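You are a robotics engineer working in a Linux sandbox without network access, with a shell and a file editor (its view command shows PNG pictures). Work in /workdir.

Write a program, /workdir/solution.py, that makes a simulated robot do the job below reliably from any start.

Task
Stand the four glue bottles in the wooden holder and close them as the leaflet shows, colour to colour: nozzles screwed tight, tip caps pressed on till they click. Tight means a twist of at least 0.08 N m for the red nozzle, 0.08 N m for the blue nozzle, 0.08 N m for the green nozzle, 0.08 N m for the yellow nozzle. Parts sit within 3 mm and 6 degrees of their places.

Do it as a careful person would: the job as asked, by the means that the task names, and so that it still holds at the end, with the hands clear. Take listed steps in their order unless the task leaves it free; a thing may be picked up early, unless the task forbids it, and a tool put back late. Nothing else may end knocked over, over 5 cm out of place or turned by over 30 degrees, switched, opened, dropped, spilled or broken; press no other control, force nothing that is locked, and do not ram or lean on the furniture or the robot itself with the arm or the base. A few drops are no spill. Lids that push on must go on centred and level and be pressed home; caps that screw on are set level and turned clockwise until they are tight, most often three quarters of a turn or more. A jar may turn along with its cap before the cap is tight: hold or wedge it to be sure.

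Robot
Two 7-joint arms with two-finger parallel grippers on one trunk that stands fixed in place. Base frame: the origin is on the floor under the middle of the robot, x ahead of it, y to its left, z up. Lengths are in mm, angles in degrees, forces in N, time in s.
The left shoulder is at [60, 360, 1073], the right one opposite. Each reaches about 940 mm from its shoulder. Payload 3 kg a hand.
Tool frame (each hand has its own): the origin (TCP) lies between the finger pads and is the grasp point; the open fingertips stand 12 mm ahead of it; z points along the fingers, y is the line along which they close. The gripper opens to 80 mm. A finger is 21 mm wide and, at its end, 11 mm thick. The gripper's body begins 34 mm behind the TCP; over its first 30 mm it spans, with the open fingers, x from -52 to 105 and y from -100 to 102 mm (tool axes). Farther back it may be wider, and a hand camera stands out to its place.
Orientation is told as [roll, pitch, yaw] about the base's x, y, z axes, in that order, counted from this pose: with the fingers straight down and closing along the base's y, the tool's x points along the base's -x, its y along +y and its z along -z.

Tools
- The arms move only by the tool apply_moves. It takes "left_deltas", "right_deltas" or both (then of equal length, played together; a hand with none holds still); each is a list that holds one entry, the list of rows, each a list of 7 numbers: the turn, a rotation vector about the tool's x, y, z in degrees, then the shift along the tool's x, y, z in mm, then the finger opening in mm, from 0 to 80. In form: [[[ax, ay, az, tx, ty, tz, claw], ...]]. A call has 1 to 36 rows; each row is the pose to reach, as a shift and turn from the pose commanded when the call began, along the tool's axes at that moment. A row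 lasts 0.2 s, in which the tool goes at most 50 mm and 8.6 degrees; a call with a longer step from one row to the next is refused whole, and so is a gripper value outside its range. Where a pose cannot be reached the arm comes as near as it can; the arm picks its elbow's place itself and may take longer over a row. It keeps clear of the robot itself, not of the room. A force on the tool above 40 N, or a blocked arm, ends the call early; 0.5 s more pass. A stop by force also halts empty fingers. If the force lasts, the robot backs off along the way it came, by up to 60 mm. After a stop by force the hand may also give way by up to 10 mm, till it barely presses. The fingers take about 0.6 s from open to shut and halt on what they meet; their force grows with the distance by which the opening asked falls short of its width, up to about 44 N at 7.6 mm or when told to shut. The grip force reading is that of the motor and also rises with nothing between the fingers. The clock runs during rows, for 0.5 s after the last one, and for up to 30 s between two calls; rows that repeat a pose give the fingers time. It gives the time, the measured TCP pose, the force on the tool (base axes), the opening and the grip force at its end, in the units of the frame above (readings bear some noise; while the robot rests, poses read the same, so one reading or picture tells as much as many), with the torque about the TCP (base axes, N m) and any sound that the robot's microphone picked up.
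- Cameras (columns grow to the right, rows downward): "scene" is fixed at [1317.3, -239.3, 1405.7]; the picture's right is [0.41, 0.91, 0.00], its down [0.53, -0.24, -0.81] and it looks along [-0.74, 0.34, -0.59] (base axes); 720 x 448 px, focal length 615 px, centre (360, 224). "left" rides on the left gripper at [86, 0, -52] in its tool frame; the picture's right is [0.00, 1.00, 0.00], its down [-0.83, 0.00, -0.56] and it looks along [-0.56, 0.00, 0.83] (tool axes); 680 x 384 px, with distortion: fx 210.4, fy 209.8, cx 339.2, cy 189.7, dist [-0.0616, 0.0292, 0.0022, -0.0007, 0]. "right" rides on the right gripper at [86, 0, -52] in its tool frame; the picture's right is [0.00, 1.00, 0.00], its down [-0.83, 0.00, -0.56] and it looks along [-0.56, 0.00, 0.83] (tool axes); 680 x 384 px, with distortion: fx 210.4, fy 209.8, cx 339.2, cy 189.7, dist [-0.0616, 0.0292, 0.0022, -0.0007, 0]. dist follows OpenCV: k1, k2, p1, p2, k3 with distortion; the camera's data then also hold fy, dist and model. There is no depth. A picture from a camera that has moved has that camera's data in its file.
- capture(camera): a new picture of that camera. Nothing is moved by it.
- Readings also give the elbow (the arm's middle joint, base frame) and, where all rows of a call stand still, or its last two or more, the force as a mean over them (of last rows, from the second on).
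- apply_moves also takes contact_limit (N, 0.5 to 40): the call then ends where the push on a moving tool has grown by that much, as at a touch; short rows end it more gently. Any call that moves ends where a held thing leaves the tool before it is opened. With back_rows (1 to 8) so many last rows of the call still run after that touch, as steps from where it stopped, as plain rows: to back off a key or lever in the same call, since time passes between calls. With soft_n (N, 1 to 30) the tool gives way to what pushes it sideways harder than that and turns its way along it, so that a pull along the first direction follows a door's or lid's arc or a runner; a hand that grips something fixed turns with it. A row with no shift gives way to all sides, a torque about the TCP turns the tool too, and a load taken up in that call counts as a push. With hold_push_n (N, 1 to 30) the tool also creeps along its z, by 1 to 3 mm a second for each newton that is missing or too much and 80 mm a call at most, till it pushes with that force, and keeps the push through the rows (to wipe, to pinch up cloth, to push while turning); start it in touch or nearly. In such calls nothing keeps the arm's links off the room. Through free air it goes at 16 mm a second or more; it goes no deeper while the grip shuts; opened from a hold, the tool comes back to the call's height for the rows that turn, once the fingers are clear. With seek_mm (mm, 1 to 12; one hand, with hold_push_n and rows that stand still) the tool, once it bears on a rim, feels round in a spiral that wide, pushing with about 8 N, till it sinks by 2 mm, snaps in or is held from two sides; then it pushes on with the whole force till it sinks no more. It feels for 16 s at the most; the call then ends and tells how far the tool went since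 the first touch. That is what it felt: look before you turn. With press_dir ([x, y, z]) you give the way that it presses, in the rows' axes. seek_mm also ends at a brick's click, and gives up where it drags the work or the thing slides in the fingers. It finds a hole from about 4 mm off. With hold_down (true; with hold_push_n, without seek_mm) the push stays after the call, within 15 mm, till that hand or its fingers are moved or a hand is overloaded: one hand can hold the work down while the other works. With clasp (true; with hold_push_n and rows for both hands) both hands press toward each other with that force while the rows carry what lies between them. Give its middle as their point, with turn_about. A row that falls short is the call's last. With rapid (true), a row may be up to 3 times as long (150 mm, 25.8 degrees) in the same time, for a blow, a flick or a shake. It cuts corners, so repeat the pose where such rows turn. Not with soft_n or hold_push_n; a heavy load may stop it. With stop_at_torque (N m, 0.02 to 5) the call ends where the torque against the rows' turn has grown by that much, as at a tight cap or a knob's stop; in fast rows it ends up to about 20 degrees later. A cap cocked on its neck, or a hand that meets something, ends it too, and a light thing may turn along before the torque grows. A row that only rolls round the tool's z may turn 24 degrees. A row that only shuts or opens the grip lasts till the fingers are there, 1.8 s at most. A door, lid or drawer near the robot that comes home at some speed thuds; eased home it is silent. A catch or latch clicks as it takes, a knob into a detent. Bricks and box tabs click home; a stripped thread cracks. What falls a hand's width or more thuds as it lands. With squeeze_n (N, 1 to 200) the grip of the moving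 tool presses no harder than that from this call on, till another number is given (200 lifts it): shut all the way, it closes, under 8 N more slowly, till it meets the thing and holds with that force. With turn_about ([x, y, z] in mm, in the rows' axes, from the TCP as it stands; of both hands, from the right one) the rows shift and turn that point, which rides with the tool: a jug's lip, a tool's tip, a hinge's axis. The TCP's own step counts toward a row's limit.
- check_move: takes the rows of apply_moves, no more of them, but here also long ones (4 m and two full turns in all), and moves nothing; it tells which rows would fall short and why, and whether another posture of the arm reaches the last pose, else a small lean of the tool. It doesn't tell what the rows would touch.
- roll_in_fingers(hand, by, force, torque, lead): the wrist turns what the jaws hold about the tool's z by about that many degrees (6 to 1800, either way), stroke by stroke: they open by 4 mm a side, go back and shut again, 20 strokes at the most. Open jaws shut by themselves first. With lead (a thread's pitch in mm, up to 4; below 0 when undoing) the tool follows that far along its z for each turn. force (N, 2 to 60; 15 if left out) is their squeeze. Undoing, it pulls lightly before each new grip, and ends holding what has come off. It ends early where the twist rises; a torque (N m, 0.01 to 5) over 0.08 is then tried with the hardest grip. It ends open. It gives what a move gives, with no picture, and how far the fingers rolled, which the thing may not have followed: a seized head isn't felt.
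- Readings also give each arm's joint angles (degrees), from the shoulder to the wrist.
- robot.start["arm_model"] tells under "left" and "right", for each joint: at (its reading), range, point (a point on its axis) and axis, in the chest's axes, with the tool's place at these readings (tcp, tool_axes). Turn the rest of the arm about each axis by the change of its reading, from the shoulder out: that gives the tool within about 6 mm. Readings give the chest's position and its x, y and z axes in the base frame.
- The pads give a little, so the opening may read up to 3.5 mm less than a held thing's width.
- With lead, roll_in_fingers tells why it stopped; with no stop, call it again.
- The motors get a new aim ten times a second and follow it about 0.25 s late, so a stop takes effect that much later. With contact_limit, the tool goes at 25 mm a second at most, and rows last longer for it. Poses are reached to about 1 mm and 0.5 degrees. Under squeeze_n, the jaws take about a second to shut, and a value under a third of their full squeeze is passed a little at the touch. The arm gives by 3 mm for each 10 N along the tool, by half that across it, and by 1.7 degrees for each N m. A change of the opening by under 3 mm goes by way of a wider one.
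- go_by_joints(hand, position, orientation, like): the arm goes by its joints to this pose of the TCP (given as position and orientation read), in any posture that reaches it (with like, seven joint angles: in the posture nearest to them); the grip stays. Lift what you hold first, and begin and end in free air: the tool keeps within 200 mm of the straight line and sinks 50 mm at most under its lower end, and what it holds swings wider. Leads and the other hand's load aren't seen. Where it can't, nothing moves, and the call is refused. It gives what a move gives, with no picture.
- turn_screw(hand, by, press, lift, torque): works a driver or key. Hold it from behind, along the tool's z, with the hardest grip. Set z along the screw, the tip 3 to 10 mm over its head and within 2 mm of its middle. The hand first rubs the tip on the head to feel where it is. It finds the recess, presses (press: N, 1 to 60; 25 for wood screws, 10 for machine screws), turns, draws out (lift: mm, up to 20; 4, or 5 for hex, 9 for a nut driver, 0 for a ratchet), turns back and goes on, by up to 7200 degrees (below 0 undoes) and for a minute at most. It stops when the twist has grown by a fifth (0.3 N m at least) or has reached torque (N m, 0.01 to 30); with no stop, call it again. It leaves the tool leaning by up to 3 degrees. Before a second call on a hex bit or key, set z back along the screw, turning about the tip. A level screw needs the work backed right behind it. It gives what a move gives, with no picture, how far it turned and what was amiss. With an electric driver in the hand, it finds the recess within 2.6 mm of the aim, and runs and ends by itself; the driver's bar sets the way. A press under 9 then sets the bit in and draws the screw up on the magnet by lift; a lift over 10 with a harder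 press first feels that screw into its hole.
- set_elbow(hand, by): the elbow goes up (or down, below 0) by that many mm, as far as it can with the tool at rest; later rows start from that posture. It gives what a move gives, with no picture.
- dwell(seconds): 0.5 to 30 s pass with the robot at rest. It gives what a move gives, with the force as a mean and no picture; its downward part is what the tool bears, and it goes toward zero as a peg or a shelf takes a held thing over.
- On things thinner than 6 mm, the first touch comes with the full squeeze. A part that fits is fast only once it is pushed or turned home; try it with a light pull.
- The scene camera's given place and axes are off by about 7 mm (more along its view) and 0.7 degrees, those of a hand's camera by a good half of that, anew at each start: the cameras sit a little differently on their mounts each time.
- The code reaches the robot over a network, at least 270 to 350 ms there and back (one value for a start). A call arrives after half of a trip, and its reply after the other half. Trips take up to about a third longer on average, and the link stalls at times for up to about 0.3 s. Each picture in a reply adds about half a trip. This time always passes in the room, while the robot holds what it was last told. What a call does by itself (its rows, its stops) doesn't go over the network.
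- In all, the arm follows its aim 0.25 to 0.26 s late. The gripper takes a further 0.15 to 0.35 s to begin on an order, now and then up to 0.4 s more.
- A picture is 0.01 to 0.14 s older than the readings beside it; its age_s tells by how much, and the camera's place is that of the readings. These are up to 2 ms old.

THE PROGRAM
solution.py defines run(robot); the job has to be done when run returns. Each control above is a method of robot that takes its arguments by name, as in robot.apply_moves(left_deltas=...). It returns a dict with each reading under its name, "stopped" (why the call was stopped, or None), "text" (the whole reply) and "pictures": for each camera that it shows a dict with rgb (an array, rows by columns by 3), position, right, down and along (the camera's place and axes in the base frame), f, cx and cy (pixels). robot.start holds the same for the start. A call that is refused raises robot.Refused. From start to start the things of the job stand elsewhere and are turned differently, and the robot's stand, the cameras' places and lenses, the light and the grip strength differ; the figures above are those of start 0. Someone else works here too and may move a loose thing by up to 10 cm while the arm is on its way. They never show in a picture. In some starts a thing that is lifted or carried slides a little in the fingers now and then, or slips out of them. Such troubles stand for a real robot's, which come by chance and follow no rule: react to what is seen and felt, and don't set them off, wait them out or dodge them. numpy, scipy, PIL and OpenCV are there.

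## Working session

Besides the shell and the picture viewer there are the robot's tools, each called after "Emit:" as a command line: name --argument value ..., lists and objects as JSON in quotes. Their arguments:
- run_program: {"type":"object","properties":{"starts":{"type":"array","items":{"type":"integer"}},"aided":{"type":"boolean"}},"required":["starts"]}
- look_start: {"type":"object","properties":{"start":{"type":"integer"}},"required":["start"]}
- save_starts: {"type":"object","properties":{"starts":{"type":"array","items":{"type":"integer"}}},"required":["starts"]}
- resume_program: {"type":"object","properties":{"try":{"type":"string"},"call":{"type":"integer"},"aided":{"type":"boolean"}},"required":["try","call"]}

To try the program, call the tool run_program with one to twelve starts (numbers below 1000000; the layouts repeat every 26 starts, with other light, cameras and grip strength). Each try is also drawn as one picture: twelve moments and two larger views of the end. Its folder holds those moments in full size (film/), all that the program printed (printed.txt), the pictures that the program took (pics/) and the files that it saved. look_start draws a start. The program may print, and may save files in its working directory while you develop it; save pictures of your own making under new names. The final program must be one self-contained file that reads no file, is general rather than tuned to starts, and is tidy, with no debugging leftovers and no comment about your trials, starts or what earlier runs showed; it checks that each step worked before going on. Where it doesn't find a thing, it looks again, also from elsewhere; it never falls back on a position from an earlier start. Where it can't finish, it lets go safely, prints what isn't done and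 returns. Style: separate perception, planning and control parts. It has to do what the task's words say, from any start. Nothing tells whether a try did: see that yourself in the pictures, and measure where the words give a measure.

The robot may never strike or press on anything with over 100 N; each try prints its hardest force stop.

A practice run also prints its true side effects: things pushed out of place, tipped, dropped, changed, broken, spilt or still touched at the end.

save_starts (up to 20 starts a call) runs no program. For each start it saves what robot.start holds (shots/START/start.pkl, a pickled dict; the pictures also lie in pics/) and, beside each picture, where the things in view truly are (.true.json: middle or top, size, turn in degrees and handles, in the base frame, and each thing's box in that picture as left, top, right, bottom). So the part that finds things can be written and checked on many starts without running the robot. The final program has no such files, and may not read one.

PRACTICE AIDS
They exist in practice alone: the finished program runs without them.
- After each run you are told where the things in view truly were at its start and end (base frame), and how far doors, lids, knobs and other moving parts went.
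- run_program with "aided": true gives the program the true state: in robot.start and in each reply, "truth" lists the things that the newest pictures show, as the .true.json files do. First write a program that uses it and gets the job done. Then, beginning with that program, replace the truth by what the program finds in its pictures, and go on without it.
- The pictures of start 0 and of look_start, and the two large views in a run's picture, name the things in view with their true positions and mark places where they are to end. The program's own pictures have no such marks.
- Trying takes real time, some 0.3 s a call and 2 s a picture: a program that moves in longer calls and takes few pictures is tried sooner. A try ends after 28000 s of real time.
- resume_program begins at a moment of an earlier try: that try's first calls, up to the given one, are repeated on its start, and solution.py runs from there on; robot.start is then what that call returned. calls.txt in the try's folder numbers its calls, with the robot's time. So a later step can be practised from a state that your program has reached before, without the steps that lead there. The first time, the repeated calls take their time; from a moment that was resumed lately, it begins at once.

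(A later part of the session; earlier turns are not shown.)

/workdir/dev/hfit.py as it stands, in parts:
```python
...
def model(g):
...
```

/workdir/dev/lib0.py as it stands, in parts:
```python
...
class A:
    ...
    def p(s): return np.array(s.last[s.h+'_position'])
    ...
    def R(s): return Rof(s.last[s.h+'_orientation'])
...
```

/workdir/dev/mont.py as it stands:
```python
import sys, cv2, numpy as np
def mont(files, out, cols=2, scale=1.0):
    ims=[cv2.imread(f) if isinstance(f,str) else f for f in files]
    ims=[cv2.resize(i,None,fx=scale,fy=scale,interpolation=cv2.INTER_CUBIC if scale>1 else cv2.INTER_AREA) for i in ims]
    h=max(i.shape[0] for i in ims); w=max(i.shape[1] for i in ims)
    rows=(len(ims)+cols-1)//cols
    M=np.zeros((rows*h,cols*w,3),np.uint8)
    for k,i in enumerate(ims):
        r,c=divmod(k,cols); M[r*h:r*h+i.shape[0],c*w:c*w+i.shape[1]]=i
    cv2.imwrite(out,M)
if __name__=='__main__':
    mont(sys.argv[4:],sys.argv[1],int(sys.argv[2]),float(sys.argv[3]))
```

```bash
cd /workdir; mkdir -p src; cat > src/a_base.py <<'E'
"""Stands four glue bottles in their holder, screws on the nozzles and presses on the tip caps.

The file has five parts: sizes and geometry, perception, planning, control, and the job that joins them.
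Lengths are in mm, angles in degrees, forces in N.
"""
import itertools
from dataclasses import dataclass, field
from functools import cached_property

import cv2
import numpy as np
from scipy.optimize import least_squares
from scipy.spatial.transform import Rotation

# ======================================================================================================================
# Sizes and geometry
# ======================================================================================================================

HANDS = ("left", "right")
COLOURS = ("red", "blue", "green", "yellow")

# The holder's frame lies on the table under its middle: x along the pockets, the colour marks on the -y rail.
HOLDER_SIZE = np.array([254.4, 84.4, 38.0])
HOLDER_PLATE = np.array([302.0, 84.4, 8.0])
POCKET_SIZE = np.array([32.4, 59.6])
POCKET_X = 64.0 * (np.arange(4) - 1.5)
MARK_Y = (-41.2, -31.0)

UP = np.array([0.0, 0.0, 1.0])
TOOL_DOWN = np.diag([-1.0, 1.0, -1.0])


def turn(axis, degrees):
    return Rotation.from_euler(axis, degrees, degrees=True).as_matrix()


def wrap(angle, period=360.0):
    return (angle + period / 2) % period - period / 2


def heading(vector):
    return float(np.degrees(np.arctan2(vector[1], vector[0])))


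def unit(vectors):
    return vectors / np.maximum(np.linalg.norm(vectors, axis=-1, keepdims=True), 1e-9)


def ramp(values, zero, one):
    return np.clip((values - zero) / (one - zero), 0.0, 1.0)


@dataclass(frozen=True, eq=False)
class Frame:
    """A place and a set of axes."""
    p: np.ndarray
    R: np.ndarray

    @staticmethod
    def upright(x, y, z, yaw=0.0):
        return Frame(np.array([x, y, z], float), turn("z", yaw))

    @staticmethod
    def step(change):
        """The frame of a shift (three numbers) and a rotation vector (three more)."""
        return Frame(np.array(change[:3], float), cv2.Rodrigues(np.radians(np.array(change[3:6], float)))[0])

    def __matmul__(self, other):
        return Frame(self.p + self.R @ other.p, self.R @ other.R)

    def __call__(self, points):
        return np.asarray(points, float) @ self.R.T + self.p

    @property
    def inverse(self):
        return Frame(-self.R.T @ self.p, self.R.T)

    @property
    def change(self):
        return np.r_[self.p, Rotation.from_matrix(self.R).as_rotvec(degrees=True)]

    @property
    def yaw(self):
        return heading(self.R[:, 0])

    @property
    def lean(self):
        """The angle between the frame's z and the vertical."""
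        return float(np.degrees(np.arccos(np.clip(self.R[2, 2], -1.0, 1.0))))

    def shifted(self, by):
        return Frame(self.p + by, self.R)


@dataclass(frozen=True, eq=False)
class HandPose:
    """A tool pose with a level closing line: yaw about the vertical, then tilt about the closing line."""
    p: np.ndarray
    yaw: float
    tilt: float = 0.0

    @cached_property
    def frame(self):
        return Frame(np.asarray(self.p, float), turn("z", self.yaw) @ TOOL_DOWN @ turn("y", self.tilt))

    @staticmethod
    def nearest(frame):
        yaw = heading(frame.R[:, 1]) - 90.0
        rest = (turn("z", yaw) @ TOOL_DOWN).T @ frame.R
        return HandPose(frame.p, yaw, float(np.degrees(np.arctan2(rest[0, 2], rest[2, 2]))))

    def shifted(self, by):
        return HandPose(self.p + by, self.yaw, self.tilt)

    def at_height(self, z):
        return self.shifted((z - self.p[2]) * UP)

    def towards(self, other, share):
        return HandPose(self.p + share * (other.p - self.p), self.yaw + share * (other.yaw - self.yaw),
                        self.tilt + share * (other.tilt - self.tilt))


def box_corners(low, high):
    return np.array(list(itertools.product(*zip(low, high))), float)

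E
cat > src/b_view.py <<'E'

# ======================================================================================================================
# Perception: cameras and pictures
# ======================================================================================================================

# Hue, the hue distances at which membership is full and nil, and the saturations at which it is nil and full.
HUES = {"red": (0, 9, 15, 0.30, 0.42), "blue": (222, 15, 25, 0.26, 0.38), "green": (130, 28, 42, 0.16, 0.27),
        "yellow": (50, 9, 15, 0.32, 0.45), "wood": (25, 9, 15, 0.12, 0.22)}
# Mixes of red, green and blue that fall where a surface of that kind ends.
CHANNELS = {"red": (1.0, -1.0, 0.0), "blue": (-0.8, -0.2, 1.0), "green": (-0.9, 1.0, -0.1),
            "yellow": (0.2, 0.8, -1.0), "wood": (1.0, 0.0, -1.0), "dark": (-0.5, -0.35, -0.15),
            "any": (0.0, 0.0, 0.0)}
HAND_CAMERA = Frame(np.array([86.4, 0.0, -52.2]), turn("y", -34.2) @ turn("z", 90.0))


def white_balanced(rgb):
    """Scales red and blue so that the commonest near-grey of the brighter half becomes grey."""
    pixels = cv2.GaussianBlur(rgb, (0, 0), 1.0)[::4, ::4].reshape(-1, 3).astype(np.float32) + 1
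    brightness = pixels.mean(1)
    pixels = pixels[(brightness >= np.percentile(brightness, 40)) & (pixels.min(1) < 250)]
    tint, cast = np.log(pixels[:, [0, 2]] / pixels[:, [1]]), np.zeros(2)
    for spread in (0.2, 0.12, 0.08, 0.06):
        weight = np.exp(-((tint - cast) ** 2).sum(1) / (2 * spread ** 2))
        cast = np.clip(weight @ tint / (weight.sum() + 1e-9), -0.2, 0.2)
    return (rgb * np.exp([-cast[0], 0.0, -cast[1]]) / 255).astype(np.float32)


def sample(image, uv, method=cv2.INTER_LINEAR):
    """The image's values at any array of pixel positions; zero outside."""
    flat = np.clip(uv.reshape(-1, 2), -9, 9999).astype(np.float32)
    count, width = len(flat), 1024
    grid = np.zeros((count // width + 1, width, 2), np.float32)
    grid.reshape(-1, 2)[:count] = flat
    values = cv2.remap(image, grid, None, method)
    return values.reshape((-1,) + image.shape[2:])[:count].reshape(uv.shape[:-1] + image.shape[2:])


@dataclass
class Mount:
    """How a camera really sits, as a step from the place that the robot gives for it."""
    name: str
    error: Frame = Frame(np.zeros(3), np.eye(3))


class View:
    """One picture with its camera."""

    def __init__(self, picture, mount, opening=None):
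        axes = np.array([picture["right"], picture["down"], picture["along"]], float).T
        self.given = Frame(np.array(picture["position"], float), Rotation.from_matrix(axes).as_matrix())
        self.mount, self.opening = mount, opening
        self.focal = np.array([picture["f"], picture.get("fy", picture["f"])], float)
        self.centre = np.array([picture["cx"], picture["cy"]], float)
        self.distortion = np.array(picture.get("dist", np.zeros(5)), float)
        self.rgb = np.ascontiguousarray(picture["rgb"])
        self.size = np.array(self.rgb.shape[1::-1])

    @property
    def camera(self):
        return self.given @ self.mount.error

    @property
    def tool(self):
        """The pose of the hand that took the picture."""
        return self.given @ HAND_CAMERA.inverse

    def project(self, points, camera=None):
        camera = camera or self.camera
        local = (points - camera.p) @ camera.R
        depth = np.maximum(local[..., 2], 1e-3)
        x, y = np.clip(local[..., 0] / depth, -4, 4), np.clip(local[..., 1] / depth, -4, 4)
        k1, k2, p1, p2, k3 = self.distortion
        r2 = x * x + y * y
        radial = 1 + r2 * (k1 + r2 * (k2 + r2 * k3))
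        bent = np.stack([x * radial + 2 * p1 * x * y + p2 * (r2 + 2 * x * x),
                         y * radial + 2 * p2 * x * y + p1 * (r2 + 2 * y * y)], -1)
        return bent * self.focal + self.centre

    def rays(self, uv):
        lens = np.array([[self.focal[0], 0, self.centre[0]], [0, self.focal[1], self.centre[1]], [0, 0, 1]])
        flat = cv2.undistortPointsIter(np.array(uv, float).reshape(-1, 1, 2), lens, self.distortion, None, None,
                                       (cv2.TERM_CRITERIA_COUNT, 20, 0)).reshape(-1, 2)
        return unit(np.c_[flat, np.ones(len(flat))] @ self.camera.R.T)

    @cached_property
    def image(self):
        return white_balanced(self.rgb)

    @cached_property
    def hsv(self):
        return cv2.cvtColor(cv2.GaussianBlur(self.image, (0, 0), 0.6), cv2.COLOR_RGB2HSV)

    @cached_property
    def colour(self):
        """For each colour, how much each pixel belongs to it."""
        hue, saturation, value = cv2.split(self.hsv)
        return {name: (ramp(np.abs(wrap(hue - middle)), nil, full) * ramp(saturation, pale, rich)
                       * ramp(value, 0.04, 0.08)).astype(np.float32)
                for name, (middle, full, nil, pale, rich) in HUES.items()}

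    @cached_property
    def slopes(self):
        smooth = cv2.GaussianBlur(self.image, (0, 0), 0.6)
        return [cv2.Scharr(smooth, -1, dx, 1 - dx, scale=1 / 32) for dx in (1, 0)]

    def blobs(self, colour):
        """The middles of the patches of one colour."""
        _, _, stats, middles = cv2.connectedComponentsWithStats((self.colour[colour] > 0.5).astype(np.uint8))
        return middles[1:][stats[1:, cv2.CC_STAT_AREA] >= 6]

    def cover(self, solids, grow=0):
        """A mask of what these convex solids (arrays of corners) cover in the picture."""
        mask = np.zeros(self.rgb.shape[:2], np.uint8)
        for corners in solids:
            ahead = corners[(corners - self.camera.p) @ self.camera.R[:, 2] > 5]
            if len(ahead) > 2:
                outline = np.clip(self.project(ahead), -3000, 3000).round().astype(np.int32)
                cv2.fillConvexPoly(mask, cv2.convexHull(outline), 1)
        return cv2.dilate(mask, np.ones((2 * grow + 1,) * 2, np.uint8))

    @cached_property
    def own_hand(self):
        """Where the camera's own fingers and palm stand in the picture."""
        if self.opening is None:
            return self.cover([])
        mask = self.cover([self.tool(solid) for solid in finger_solids(self.opening)], grow=1)
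        palm_edge = self.project(self.tool(np.linspace((21.0, -100.0, -34.0), (21.0, 100.0, -34.0), 21)))
        mask[int(palm_edge[:, 1].min()):] = 1
        return mask

    def clear(self, solids=()):
        """1 where the picture shows neither the hand nor these solids."""
        mask = 1.0 - (self.own_hand | self.cover(solids, grow=1)).astype(np.float32)
        mask[:2], mask[-2:], mask[:, :2], mask[:, -2:] = 0, 0, 0, 0
        return mask


def finger_solids(opening):
    """Convex pieces of the two fingers in the tool's frame."""
    sections = [(12.0, 9.0, 0.0, 11.0), (-6.0, 9.5, 0.0, 15.0), (-20.0, 10.5, 6.0, 23.0), (-36.0, 10.5, 0.0, 26.5)]
    rings = [np.array([(x, opening / 2 + y, z) for x in (-half, half) for y in (inner, outer)])
             for z, half, inner, outer in sections]
    return [np.vstack(pair) * (1, side, 1) for pair in zip(rings, rings[1:]) for side in (-1, 1)]

E
cat > src/c_edges.py <<'E'

# ======================================================================================================================
# Perception: fitting models to edges
# ======================================================================================================================

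@dataclass
class Edges:
    """Points on a model's edges, the edges' directions, the ways out of the surface, and the channel of each."""
    points: np.ndarray
    along: np.ndarray
    outward: np.ndarray
    channel: np.ndarray

    @staticmethod
    def of(points, along, outward, channel):
        points = np.asarray(points, float).reshape(-1, 3)
        return Edges(points, *(np.broadcast_to(np.asarray(v, float), points.shape) for v in (along, outward, channel)))

    @staticmethod
    def line(start, end, outward, channel, count):
        start, end = np.array(start, float), np.array(end, float)
        share = np.linspace(0.15, 0.85, count)[:, None]
        return Edges.of(start + share * (end - start), unit(end - start), outward, channel)

    @staticmethod
    def join(pieces):
        return Edges(*(np.vstack([getattr(piece, name) for piece in pieces])
                       for name in ("points", "along", "outward", "channel")))

    def __getitem__(self, chosen):
        return Edges(self.points[chosen], self.along[chosen], self.outward[chosen], self.channel[chosen])


@dataclass
class Trace:
    """Where the edges of a model were found in one picture."""
    view: View
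    points: np.ndarray
    found: np.ndarray
    normals: np.ndarray
    weights: np.ndarray
    sought: int

    def misses(self, frame, camera=None):
        """The distances in pixels, across the edges, between the model at this frame and what was found."""
        return ((self.view.project(frame(self.points), camera) - self.found) * self.normals).sum(1)


def trace_edges(view, edges, frame, reach, clear):
    """Looks for each edge point of the model within reach (pixels) of where it is expected."""
    uv = view.project(frame(edges.points))
    shown = sample(clear, uv) > 0.99
    edges, uv = edges[shown], uv[shown]
    along = unit(view.project(frame(edges.points + 0.05 * edges.along)) - uv)
    normals = along[:, ::-1] * (1, -1)
    outward = view.project(frame(edges.points + 0.05 * edges.outward)) - uv
    normals *= np.where((normals * outward).sum(1) < 0, -1, 1)[:, None]
    steps = np.arange(-reach - 0.5, reach + 0.51, 0.5)
    probes = uv[:, None] + steps[:, None] * normals[:, None]
    slope = sum(sample(image, probes, cv2.INTER_CUBIC) * normals[:, None, [k]] for k, image in enumerate(view.slopes))
    response = np.where(edges.channel.any(1)[:, None], -(slope * edges.channel[:, None]).sum(2),
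                        np.linalg.norm(slope, axis=2) * 0.6)
    before, middle, after = response[:, :-2], response[:, 1:-1], response[:, 2:]
    peaks = np.where((middle >= before) & (middle > after), middle, 0.0)
    rows = np.arange(len(uv))
    best = (peaks * np.exp(-0.5 * (steps[1:-1] / reach) ** 2)).argmax(1)
    a, b, c = before[rows, best], middle[rows, best], after[rows, best]
    offset = steps[1:-1][best] + 0.25 * (a - c) / np.minimum(a - 2 * b + c, -1e-9)
    weights = ramp(peaks[rows, best], 0.008, 0.035)
    good = weights > 0
    return Trace(view, edges.points[good], (uv + offset[:, None] * normals)[good], normals[good], weights[good],
                 len(uv))


def solve_robustly(misses, weights, spread, scale, start=None):
    """The parameters that make the misses small; spread is how far each parameter may be expected to stray."""
    values = np.zeros(len(spread)) if start is None else np.array(start, float)
    for _ in range(5):
        now = misses(values)
        slopes = np.stack([(misses(values + 0.01 * e) - now) / 0.01 for e in np.eye(len(values))], 1)
        trust = weights / (1 + (now / scale) ** 2) / 0.5 ** 2
        stiffness = slopes.T @ (slopes * trust[:, None]) + np.diag(spread ** -2.0)
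        values = values - np.linalg.solve(stiffness, slopes.T @ (trust * now) + values / spread ** 2)
    return values


@dataclass
class Fit:
    """A fitted pose and the share of the visible edges that agree with it."""
    frame: Frame
    agreement: float
    traces: list


def fit_model(model, frame, views, spread, reaches=(4.0, 2.5, 1.5), clear=None, start=None):
    """Moves the model onto its edges in the views. spread limits shifts and turns in the model's own axes."""
    spread = np.array(spread, float)
    free = spread > 0
    clear = clear or [view.clear() for view in views]

    def placed(values):
        change = np.zeros(6)
        change[free] = values
        return frame @ Frame.step(change)

    values = np.zeros(free.sum()) if start is None else (frame.inverse @ start).change[free]
    for reach in reaches:
        now = placed(values)
        traces = [trace_edges(view, model.edges(now.inverse(view.camera.p)), now, reach, mask)
                  for view, mask in zip(views, clear)]
        weights = np.concatenate([trace.weights for trace in traces])

        def misses(values):
            moved = placed(values)
            return np.concatenate([trace.misses(moved) for trace in traces])

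        values = solve_robustly(misses, weights, spread[free], 0.3 * reach, values)
    agreement = (np.abs(misses(values)) < 0.8).sum() / max(sum(trace.sought for trace in traces), 12)
    return Fit(placed(values), float(agreement), traces)

E
cat > src/d_holder.py <<'E'

# ======================================================================================================================
# Perception: the holder, and the cameras' mounts
# ======================================================================================================================

@dataclass
class Holder:
    frame: Frame
    order: tuple

    @property
    def table(self):
        return float(self.frame.p[2])

    def pocket(self, colour):
        """The frame of a bottle that stands in the pocket of this colour."""
        return self.frame @ Frame.upright(POCKET_X[self.order.index(colour)], 0.0, HOLDER_PLATE[2], 90.0)

    @property
    def solids(self):
        return [self.frame(box_corners(size * (-0.5, -0.5, 0), size * (0.5, 0.5, 1)))
                for size in (HOLDER_SIZE, HOLDER_PLATE)]

    def edges(self, eye):
        """The edges of the pockets' mouths and of the colour marks, and the top's outline against the table."""
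        (length, width, top), (short, long) = HOLDER_SIZE * (0.5, 0.5, 1), POCKET_SIZE / 2
        pieces = []
        for x, colour in zip(POCKET_X, self.order):
            pieces.append(Edges.line((x - short, long, top), (x + short, long, top), (0, 1, 0), CHANNELS["dark"], 5))
            for side in (-1, 1):
                at = x + side * short
                pieces.append(Edges.line((at, -long, top), (at, long, top), (side, 0, 0), CHANNELS["dark"], 8))
                pieces.append(Edges.line((at, MARK_Y[0], top), (at, MARK_Y[1], top), (side, 0, 0), CHANNELS[colour], 2))
            pieces.append(Edges.line((x - short, MARK_Y[1], top), (x + short, MARK_Y[1], top), (0, 1, 0),
                                     CHANNELS[colour], 4))
        for x in (POCKET_X[:-1] + POCKET_X[1:]) / 2:
            for side in (-1, 1):
                if side * eye[1] < width - 10:
                    pieces.append(Edges.line((x - short, side * width, top), (x + short, side * width, top),
                                             (0, side, 0), CHANNELS["wood"], 5))
        return Edges.join(pieces)


def holder_guesses(view):
    """Poses (x, y, z, yaw) that put two of the holder's marks on two coloured patches of the picture."""
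    patches = [(colour, uv) for colour in COLOURS for uv in view.blobs(colour)]
    if len(patches) < 2:
        return np.zeros((0, 4))
    rays = view.rays([uv for _, uv in patches])
    names = np.array([colour for colour, _ in patches])[rays[:, 2] < -0.25]
    rays = rays[rays[:, 2] < -0.25]
    spread = rays[:, :2] / -rays[:, 2:]
    first, second = np.nonzero(names[:, None] != names)
    gap = spread[second] - spread[first]
    guesses = []
    for i, j in ((0, 3), (0, 2), (1, 3)):
        drop = (POCKET_X[j] - POCKET_X[i]) / np.maximum(np.linalg.norm(gap, axis=1), 1e-6)
        along = unit(gap)
        middle = (view.camera.p[:2] + drop[:, None] * spread[first] - POCKET_X[i] * along
                  - np.mean(MARK_Y) * along[:, ::-1] * (-1, 1))
        guesses.append(np.c_[middle, view.camera.p[2] - drop - HOLDER_SIZE[2],
                             np.degrees(np.arctan2(along[:, 1], along[:, 0]))])
    guesses = np.vstack(guesses)
    return guesses[(np.abs(guesses[:, 2] - 750) < 150) & (np.linalg.norm(guesses[:, :2], axis=1) < 1100)]


def spot_holder(view):
    """The likeliest holder in one picture, as a fit, or None."""
    guesses = holder_guesses(view)
    if not len(guesses):
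        return None
    cos, sin = (f(np.radians(guesses[:, 3:])) for f in (np.cos, np.sin))

    def read(image, xs, ys):
        x, y = (grid.ravel() for grid in np.meshgrid(xs, ys, indexing="ij"))
        points = np.stack([cos * x - sin * y, sin * x + cos * y, 0 * cos * x + HOLDER_SIZE[2]], -1)
        return sample(image, view.project(points + guesses[:, None, :3]))

    walls, rail = POCKET_X[:-1] + 32, [np.mean(MARK_Y)]
    marks = np.stack([read(view.colour[colour], (POCKET_X[:, None] + (-9, 0, 9)).ravel(), rail)
                      .reshape(-1, 4, 3).mean(2) for colour in COLOURS], 2)
    orders = np.array(list(itertools.permutations(range(4))))
    match = marks[:, np.arange(4), orders].mean(2)
    wood = np.c_[read(view.colour["wood"], walls, (-36, -15, 15)), read(view.colour["wood"], POCKET_X, [36])].mean(1)
    value = view.hsv[..., 2].copy()
    hollow = ramp(read(value, POCKET_X, (-15, 15)).mean(1) / (read(value, walls, (-15, 15)).mean(1) + 1e-3), 1.0, 0.6)
    score = match.max(1) * wood * (0.3 + 0.7 * hollow)
    best = None
    for k in np.argsort(-score)[:3]:
        if score[k] > 0.12:
            holder = Holder(Frame.upright(*guesses[k]), tuple(COLOURS[c] for c in orders[match[k].argmax()]))
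            fit = fit_model(holder, holder.frame, [view], (30, 30, 30, 0.3, 0.3, 10), (7.0, 5.0, 3.0, 2.0, 1.5))
            if fit.agreement > 0.45 and (best is None or fit.agreement > best[1].agreement):
                best = Holder(fit.frame, holder.order), fit
    return best


def calibrate(views):
    """Finds the holder and the cameras' true mounts together, from pictures taken at different hand poses."""
    spotted = [found for found in map(spot_holder, views) if found]
    if not spotted:
        return None
    holder = max(spotted, key=lambda found: found[1].agreement)[0]
    middle = np.median([found.frame.p for found, _ in spotted], axis=0)
    holder = Holder(Frame.upright(*middle, holder.frame.yaw), holder.order)
    traces = [fit.traces[0] for found, fit in spotted if np.linalg.norm(found.frame.p - middle) < 40]
    mounts = list({view.mount.name: view.mount for view in views}.values())
    spread = np.r_[30.0, 30.0, 30.0, 5.0, np.tile([4.0, 4.0, 4.0, 0.5, 0.5, 0.5], len(mounts))]
    origin = holder.frame

    def unpack(values):
        for mount, change in zip(mounts, values[4:].reshape(-1, 6)):
            mount.error = Frame.step(change)
        return origin @ Frame.upright(*values[:4])

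    def misses(values):
        frame = unpack(values)
        return np.concatenate([trace.misses(frame) for trace in traces])

    values = None
    for scale, reach in ((4.0, 0), (1.0, 2.5), (0.6, 1.5), (0.4, 0)):
        values = solve_robustly(misses, np.concatenate([trace.weights for trace in traces]), spread, scale, values)
        holder = Holder(unpack(values), holder.order)
        if reach:
            traces = [trace_edges(view, holder.edges(holder.frame.inverse(view.camera.p)), holder.frame, reach,
                                  view.clear()) for view in views]
    return holder, traces

E
cat > dev/load.py <<'E'
import sys,glob,json,pickle,types,os,time
import numpy as np, cv2
sys.path.insert(0,'/workdir/dev')
from mont import mont
np.set_printoptions(precision=2,suppress=True,linewidth=200)
os.system('cat /workdir/src/*.py > /tmp/sol.py')
sys.path.insert(0,'/tmp')
from sol import *
import sol
def pic(path):
    j=json.load(open(path[:-4]+'.json')); j['rgb']=cv2.imread(path)[...,::-1].copy(); return j
def start_views(s):
    d=pickle.load(open(f'/workdir/shots/{s}/start.pkl','rb'))
    return [View(d['pictures'][c],Mount(c),None if c=='scene' else 80) for c in ('scene','left','right')]
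def truth(s):
    T={}
    for c in ['scene','left','right']:
        for t in json.load(open(f'/workdir/shots/{s%26}/pics/000_{c}.true.json'))['things']: T[t['name']]=t
    return T
def start(s): return pickle.load(open(f'/workdir/shots/{s%26}/start.pkl','rb'))
E
cat > dev/t1.py <<'E'
from load import *
for s in range(26):
    t=time.time(); o=[]
    V=start_views(s)
    for v in V:
        r=spot_holder(v)
        o.append('%s %4.0f %s %.2f'%(np.round(r[0].frame.p),r[0].frame.yaw,''.join(c[0] for c in r[0].order),r[1].agreement) if r else '-'*30)
    print(s,*o,'%.1fs'%(time.time()-t))
E
cd dev; python3 t1.py
```

```text
0 [659.  58. 744.]    1 rbgy 1.00 [668.  60. 735.]   -0 rbgy 0.99 [661.  56. 736.]    0 rbgy 1.00 1.1s
1 [657.   3. 741.]  -45 rbgy 1.00 [655.  -4. 736.]  -45 rbgy 1.00 [647.  -4. 737.]  -45 rbgy 0.98 1.0s
2 [569. -74. 742.]  -45 rbgy 1.00 [584. -71. 732.]  -45 rbgy 1.00 [580. -77. 738.]  -45 rbgy 1.00 1.0s
3 [515.  67. 731.]   -0 rbgy 0.99 [516.  57. 735.]    0 rbgy 0.96 ------------------------------ 0.8s
4 [715. -74. 734.]  -45 rbgy 1.00 [718. -77. 740.]  -45 rbgy 0.97 [723. -68. 740.]  -45 rbgy 0.96 1.0s
5 [616. 162. 725.]   -0 rbgy 1.00 [612. 159. 735.]    0 rbgy 1.00 [613. 160. 738.]    0 rbgy 1.00 1.0s
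6 [463. 123. 732.]   -0 rbgy 1.00 [469. 108. 732.]    0 rbgy 0.98 [463. 107. 743.]    0 rbgy 1.00 1.0s
7 [466.  64. 728.]    1 rbgy 1.00 [474.  58. 742.]   -0 rbgy 1.00 ------------------------------ 0.7s
8 [598. 167. 725.]   -0 rbgy 1.00 [611. 156. 736.]   -0 rbgy 0.99 [617. 164. 734.]   -0 rbgy 0.99 1.0s
9 [631.  64. 738.]   -0 rbgy 1.00 [617.  51. 731.]    0 rbgy 0.99 [616.  56. 742.]    0 rbgy 0.99 1.0s
10 [586. -70. 752.]  -45 rbgy 1.00 [579. -78. 744.]  -45 rbgy 0.99 [581. -73. 744.]  -45 rbgy 1.00 0.9s
11 [617.  54. 744.]    1 rbgy 1.00 [613.  59. 735.]   -0 rbgy 0.99 [617.  58. 734.]   -1 rbgy 0.97 1.0s
12 [671.  70. 726.]   -0 rbgy 1.00 [664.  61. 734.]   -0 rbgy 0.99 [662.  61. 740.]   -0 rbgy 0.97 1.0s
13 [562.  64. 737.]    0 rbgy 1.00 [566.  55. 733.]   -1 rbgy 0.95 [568.  60. 740.]   -1 rbgy 0.99 1.0s
14 [614.  57. 738.]   -1 rbgy 1.00 [619.  52. 740.]    0 rbgy 1.00 [617.  62. 736.]   -0 rbgy 1.00 1.0s
15 [498. 167. 746.]   -0 rbgy 1.00 [508. 157. 740.]   -1 rbgy 0.98 [516. 158. 745.]   -0 rbgy 1.00 1.0s
16 [656.  68. 725.]    0 rbgy 1.00 [667.  62. 738.]    0 rbgy 0.97 [666.  62. 740.]    0 rbgy 0.98 1.0s
17 [556.  55. 739.]    1 rbgy 0.98 [563.  58. 734.]    0 rbgy 1.00 [568.  57. 738.]   -0 rbgy 1.00 1.1s
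18 [555. 169. 730.]    1 rbgy 1.00 [561. 157. 742.]    0 rbgy 0.97 [562. 160. 741.]    0 rbgy 1.00 0.9s
19 [510. 164. 757.]   -0 rbgy 1.00 [513. 156. 742.]   -0 rbgy 0.98 [514. 156. 730.]   -0 rbgy 0.99 1.0s
20 [448.  62. 740.]    0 rbgy 1.00 [463.  57. 738.]   -1 rbgy 0.98 [459.  66. 744.]    0 rbgy 0.98 1.0s
21 [657. -72. 747.]  -45 rbgy 0.98 [652. -73. 742.]  -45 rbgy 1.00 [656. -70. 731.]  -45 rbgy 0.93 1.0s
22 [573. 164. 743.]   -0 rbgy 1.00 [558. 156. 746.]   -1 rbgy 0.98 [570. 157. 739.]   -0 rbgy 1.00 1.0s
23 [456. 104. 740.]    0 rbgy 0.99 [479. 111. 736.]   -0 rbgy 0.98 [463. 111. 733.]    0 rbgy 1.00 0.9s
24 [622. 108. 745.]   -0 rbgy 1.00 [612. 111. 739.]   -0 rbgy 0.99 [614. 106. 732.]   -0 rbgy 0.99 0.9s
25 [612.  64. 731.]    1 rbgy 1.00 [619.  53. 739.]    0 rbgy 0.99 [622.  56. 738.]   -0 rbgy 1.00 1.0s
```

```bash
cd /workdir; cat > src/h_kin.py <<'E'

# ======================================================================================================================
# Planning: what an arm can reach
# ======================================================================================================================

class Chain:
    """An arm's kinematics, from the model that the robot gives."""

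    def __init__(self, model, chest):
        self.zero = np.array(model["at"], float)
        self.limits = np.array(model["range"], float)
        self.points = chest(model["point"])
        self.axes = unit(np.array(model["axis"], float) @ chest.R.T)
        self.tool = chest @ Frame(np.array(model["tcp"], float),
                                  Rotation.from_matrix(np.array(model["tool_axes"], float).T).as_matrix())
        self.shoulder = self.points[0]
        self.sense = float(np.sign(self.shoulder[1] - chest.p[1]))

    def forward(self, joints):
        """The tool's frame and the Jacobian (mm and degrees for each degree)."""
        p, R, axes, points = np.zeros(3), np.eye(3), [], []
        for axis, point, angle in zip(self.axes, self.points, np.radians(joints - self.zero)):
            axes.append(R @ axis)
            points.append(p + R @ point)
            R = R @ cv2.Rodrigues(axis * angle)[0]
            p = points[-1] - R @ point
        tool = Frame(p, R) @ self.tool
        return tool, np.vstack([np.radians(np.cross(axes, tool.p - points)).T, np.array(axes).T])

    def azimuth(self, point):
        return heading(point - self.shoulder)

    def wound(self, pose, wrist=None):
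        """The same pose, its yaw counted as the last joint would wind to it (or has wound, at that angle)."""
        middle = self.azimuth(pose.p) + self.sense * (self.limits[6].mean() if wrist is None else wrist)
        return HandPose(pose.p, middle + wrap(pose.yaw - middle), pose.tilt)

    def solve(self, pose):
        """The joints of the elbow-up posture at this pose, or None where it is out of reach."""
        wrist = pose.frame((0.0, 0.0, -207.0))
        reach = np.hypot(np.linalg.norm((wrist - self.shoulder)[:2]) - 88, wrist[2] - self.shoulder[2])
        if reach > 725:
            return None
        azimuth = self.azimuth(wrist)
        joints = np.array([-self.sense * azimuth, 25.0, 0.0, 105.0, 0.0, 50.0,
                           self.sense * (self.wound(pose).yaw - azimuth)])
        scale, goal = np.array([1, 1, 1, 5, 5, 5.0]), pose.frame
        for _ in range(25):
            tool, jacobian = self.forward(joints)
            error = np.r_[goal.p - tool.p, np.degrees(cv2.Rodrigues(goal.R @ tool.R.T)[0].ravel())] * scale
            if np.linalg.norm(error) < 0.5:
                return joints
            jacobian = np.delete(jacobian * scale[:, None], 2, axis=1)
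            step = np.linalg.solve(jacobian.T @ jacobian + 0.05 * np.eye(6), jacobian.T @ error)
            joints = joints + np.insert(step * min(1.0, 25 / np.abs(step).max()), 2, 0.0)
        return None

    def ease(self, pose):
        """Degrees to spare before a joint's limit, a stretched elbow or a straight wrist; negative if there are none."""
        joints = self.solve(pose)
        if joints is None:
            return -90.0
        return float(min((joints - self.limits[:, 0]).min() - 12, (self.limits[:, 1] - joints).min() - 12,
                         joints[3] - 46, joints[5] - 12))

    def nearest_easy(self, pose):
        """The pose, drawn towards the shoulder as far as it takes to be within easy reach."""
        inward = unit((self.shoulder - pose.p) * (1, 1, 0))
        for distance in range(0, 240, 20):
            if self.ease(pose.shifted(distance * inward)) > 3:
                return pose.shifted(distance * inward)
        return None

    @property
    def rest(self):
        """High in front of the own shoulder, out of the other arm's way."""
        return HandPose(self.shoulder + (330.0, 0.0, 190.0), 0.0)


# Wrist angle, tilt, height over the table, and offset of the hand from the spot, along its view and along the holder.
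SURVEY = ((80, 15, 230, 0, -70), (35, -12, 175, -50, 40), (-10, 20, 270, -30, 0), (-85, 0, 200, -20, 80),
          (-130, 25, 175, 30, 0), (-170, 5, 220, -20, -70))


def survey_poses(chain, holder):
    """Hand poses from which the holder and the table round it are seen from all sides."""
    for wrist, tilt, height, ahead, along in SURVEY:
        yaw = chain.azimuth(holder.frame.p) + chain.sense * wrist
        pose = chain.nearest_easy(HandPose(holder.frame((along, 0.0, height)) + turn("z", yaw)[:, 0] * ahead, yaw, tilt))
        if pose:
            yield pose

E
cat > src/k_arm.py <<'E'

# ======================================================================================================================
# Control: moving one arm
# ======================================================================================================================

class Trouble(Exception):
    """A step did not work."""


class Arm:
    """One arm. It keeps track of the commanded pose, from which the robot counts each call's rows."""

    def __init__(self, robot, hand):
        self.robot, self.hand, self.reply = robot, hand, robot.start
        chest = Frame(np.array(robot.start["chest position"], float), np.array(robot.start["chest axes"], float).T)
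        self.chain = Chain(robot.start["arm_model"][hand], chest)
        self.mount = Mount(hand)
        self.commanded = self.tool
        self.claw = float(np.clip(round(self.opening), 0, 80))

    def read(self, name):
        return np.array(self.reply[f"{self.hand}_{name}"], float)

    @property
    def tool(self):
        return Frame(self.read("position"), turn("xyz", self.read("orientation")) @ TOOL_DOWN)

    @property
    def opening(self):
        return float(self.read("opening"))

    @property
    def pose(self):
        return self.chain.wound(HandPose.nearest(self.commanded), self.read("joint angles")[6])

    def play(self, frames, **options):
        """Runs through these tool frames, one a row. Gives the reason if the robot stopped early."""
        for first in range(0, len(frames), 20):
            batch = frames[first:first + 20]
            changes = [(self.commanded.inverse @ frame).change for frame in batch]
            rows = [[*map(float, change[3:]), *map(float, change[:3]), float(self.claw)] for change in changes]
            self.reply = self.robot.apply_moves(**{f"{self.hand}_deltas": [rows]}, **options)
            if self.reply["stopped"]:
                self.commanded = self.tool
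                return self.reply["stopped"]
            self.commanded = batch[-1]
        return None

    def glide(self, *goals, step=40.0, settle=0, **options):
        """Moves along straight legs through the poses, slowing down at the end of the last."""
        frames, here = [], self.pose
        for number, goal in enumerate(goals, 1):
            goal = self.chain.wound(goal)
            rows = max(np.linalg.norm(goal.p - here.p) / step,
                       np.hypot(goal.yaw - here.yaw, goal.tilt - here.tilt) / 8.0, 1e-3)
            shares = np.arange(1, np.ceil(rows) + 1) / np.ceil(rows)
            if number == len(goals) and step > 10 and rows > 0.2:
                shares = np.r_[shares[:-1], 1 - np.array([0.4, 0.1, 0.0]) / np.ceil(rows)]
            frames += [here.towards(goal, share).frame for share in shares]
            here = goal
        return self.play(frames + frames[-1:] * settle, **options)

    def go(self, *goals, **options):
        """A move through free air, which has to arrive."""
        stopped = self.glide(*goals, **options)
        miss = (self.tool.inverse @ goals[-1].frame).change
        if stopped or np.linalg.norm(miss[:3]) > 8 or np.linalg.norm(miss[3:]) > 3:
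            self.commanded = self.tool
            raise Trouble(f"the {self.hand} hand did not arrive ({stopped or 'out of reach'})")

    def travel(self, goal, height, **options):
        """Goes to the pose by way of a height at which nothing is in the way."""
        here = self.pose
        legs = [here.at_height(height)] if here.p[2] < height - 3 else []
        legs += [goal.at_height(height)] if goal.p[2] < height - 3 else []
        self.go(*legs, goal, **options)

    def jaws(self, opening, **options):
        self.claw = opening
        self.play([self.commanded], **options)

    def look(self):
        return View(self.robot.capture(camera=self.hand)["pictures"][self.hand], self.mount, self.opening)

E
cat > dev/build.sh <<'E'
#!/bin/bash
cd /workdir; cat src/*.py "$@" > solution.py; python3 -c "import ast;ast.parse(open('/workdir/solution.py').read())"
E
chmod +x dev/build.sh
cat > dev/x_survey.py <<'E'
def run(robot):
    import time,pickle
    np.set_printoptions(precision=2,suppress=True)
    arms={h:Arm(robot,h) for h in HANDS}
    views=[View(robot.start['pictures'][h],arms[h].mount,80) for h in HANDS]
    holder=max(filter(None,map(spot_holder,views)),key=lambda f:f[1].agreement)[0]
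    arms['left'].travel(arms['left'].chain.rest,1100)
    for h in ('right','left'):
        a=arms[h]
        for pose in survey_poses(a.chain,holder):
            a.go(pose,settle=2); v=a.look(); views.append(v)
            print(h,pose.p,round(pose.yaw),pose.tilt,'err',a.tool.p-pose.p,'cam',(a.tool.inverse@v.tool).change,a.read('joint angles'),np.round(a.chain.solve(pose)))
        if h=='right': a.travel(a.chain.rest,1100)
    t=time.time(); holder,traces=calibrate(views)
    print(holder.frame.p,holder.frame.yaw,[a.mount.error.change for a in arms.values()],time.time()-t)
    print([round(float(np.median(abs(t.misses(holder.frame)))),2) for t in traces if len(t.points)])
E
dev/build.sh dev/x_survey.py
```

```text
(no output)
```

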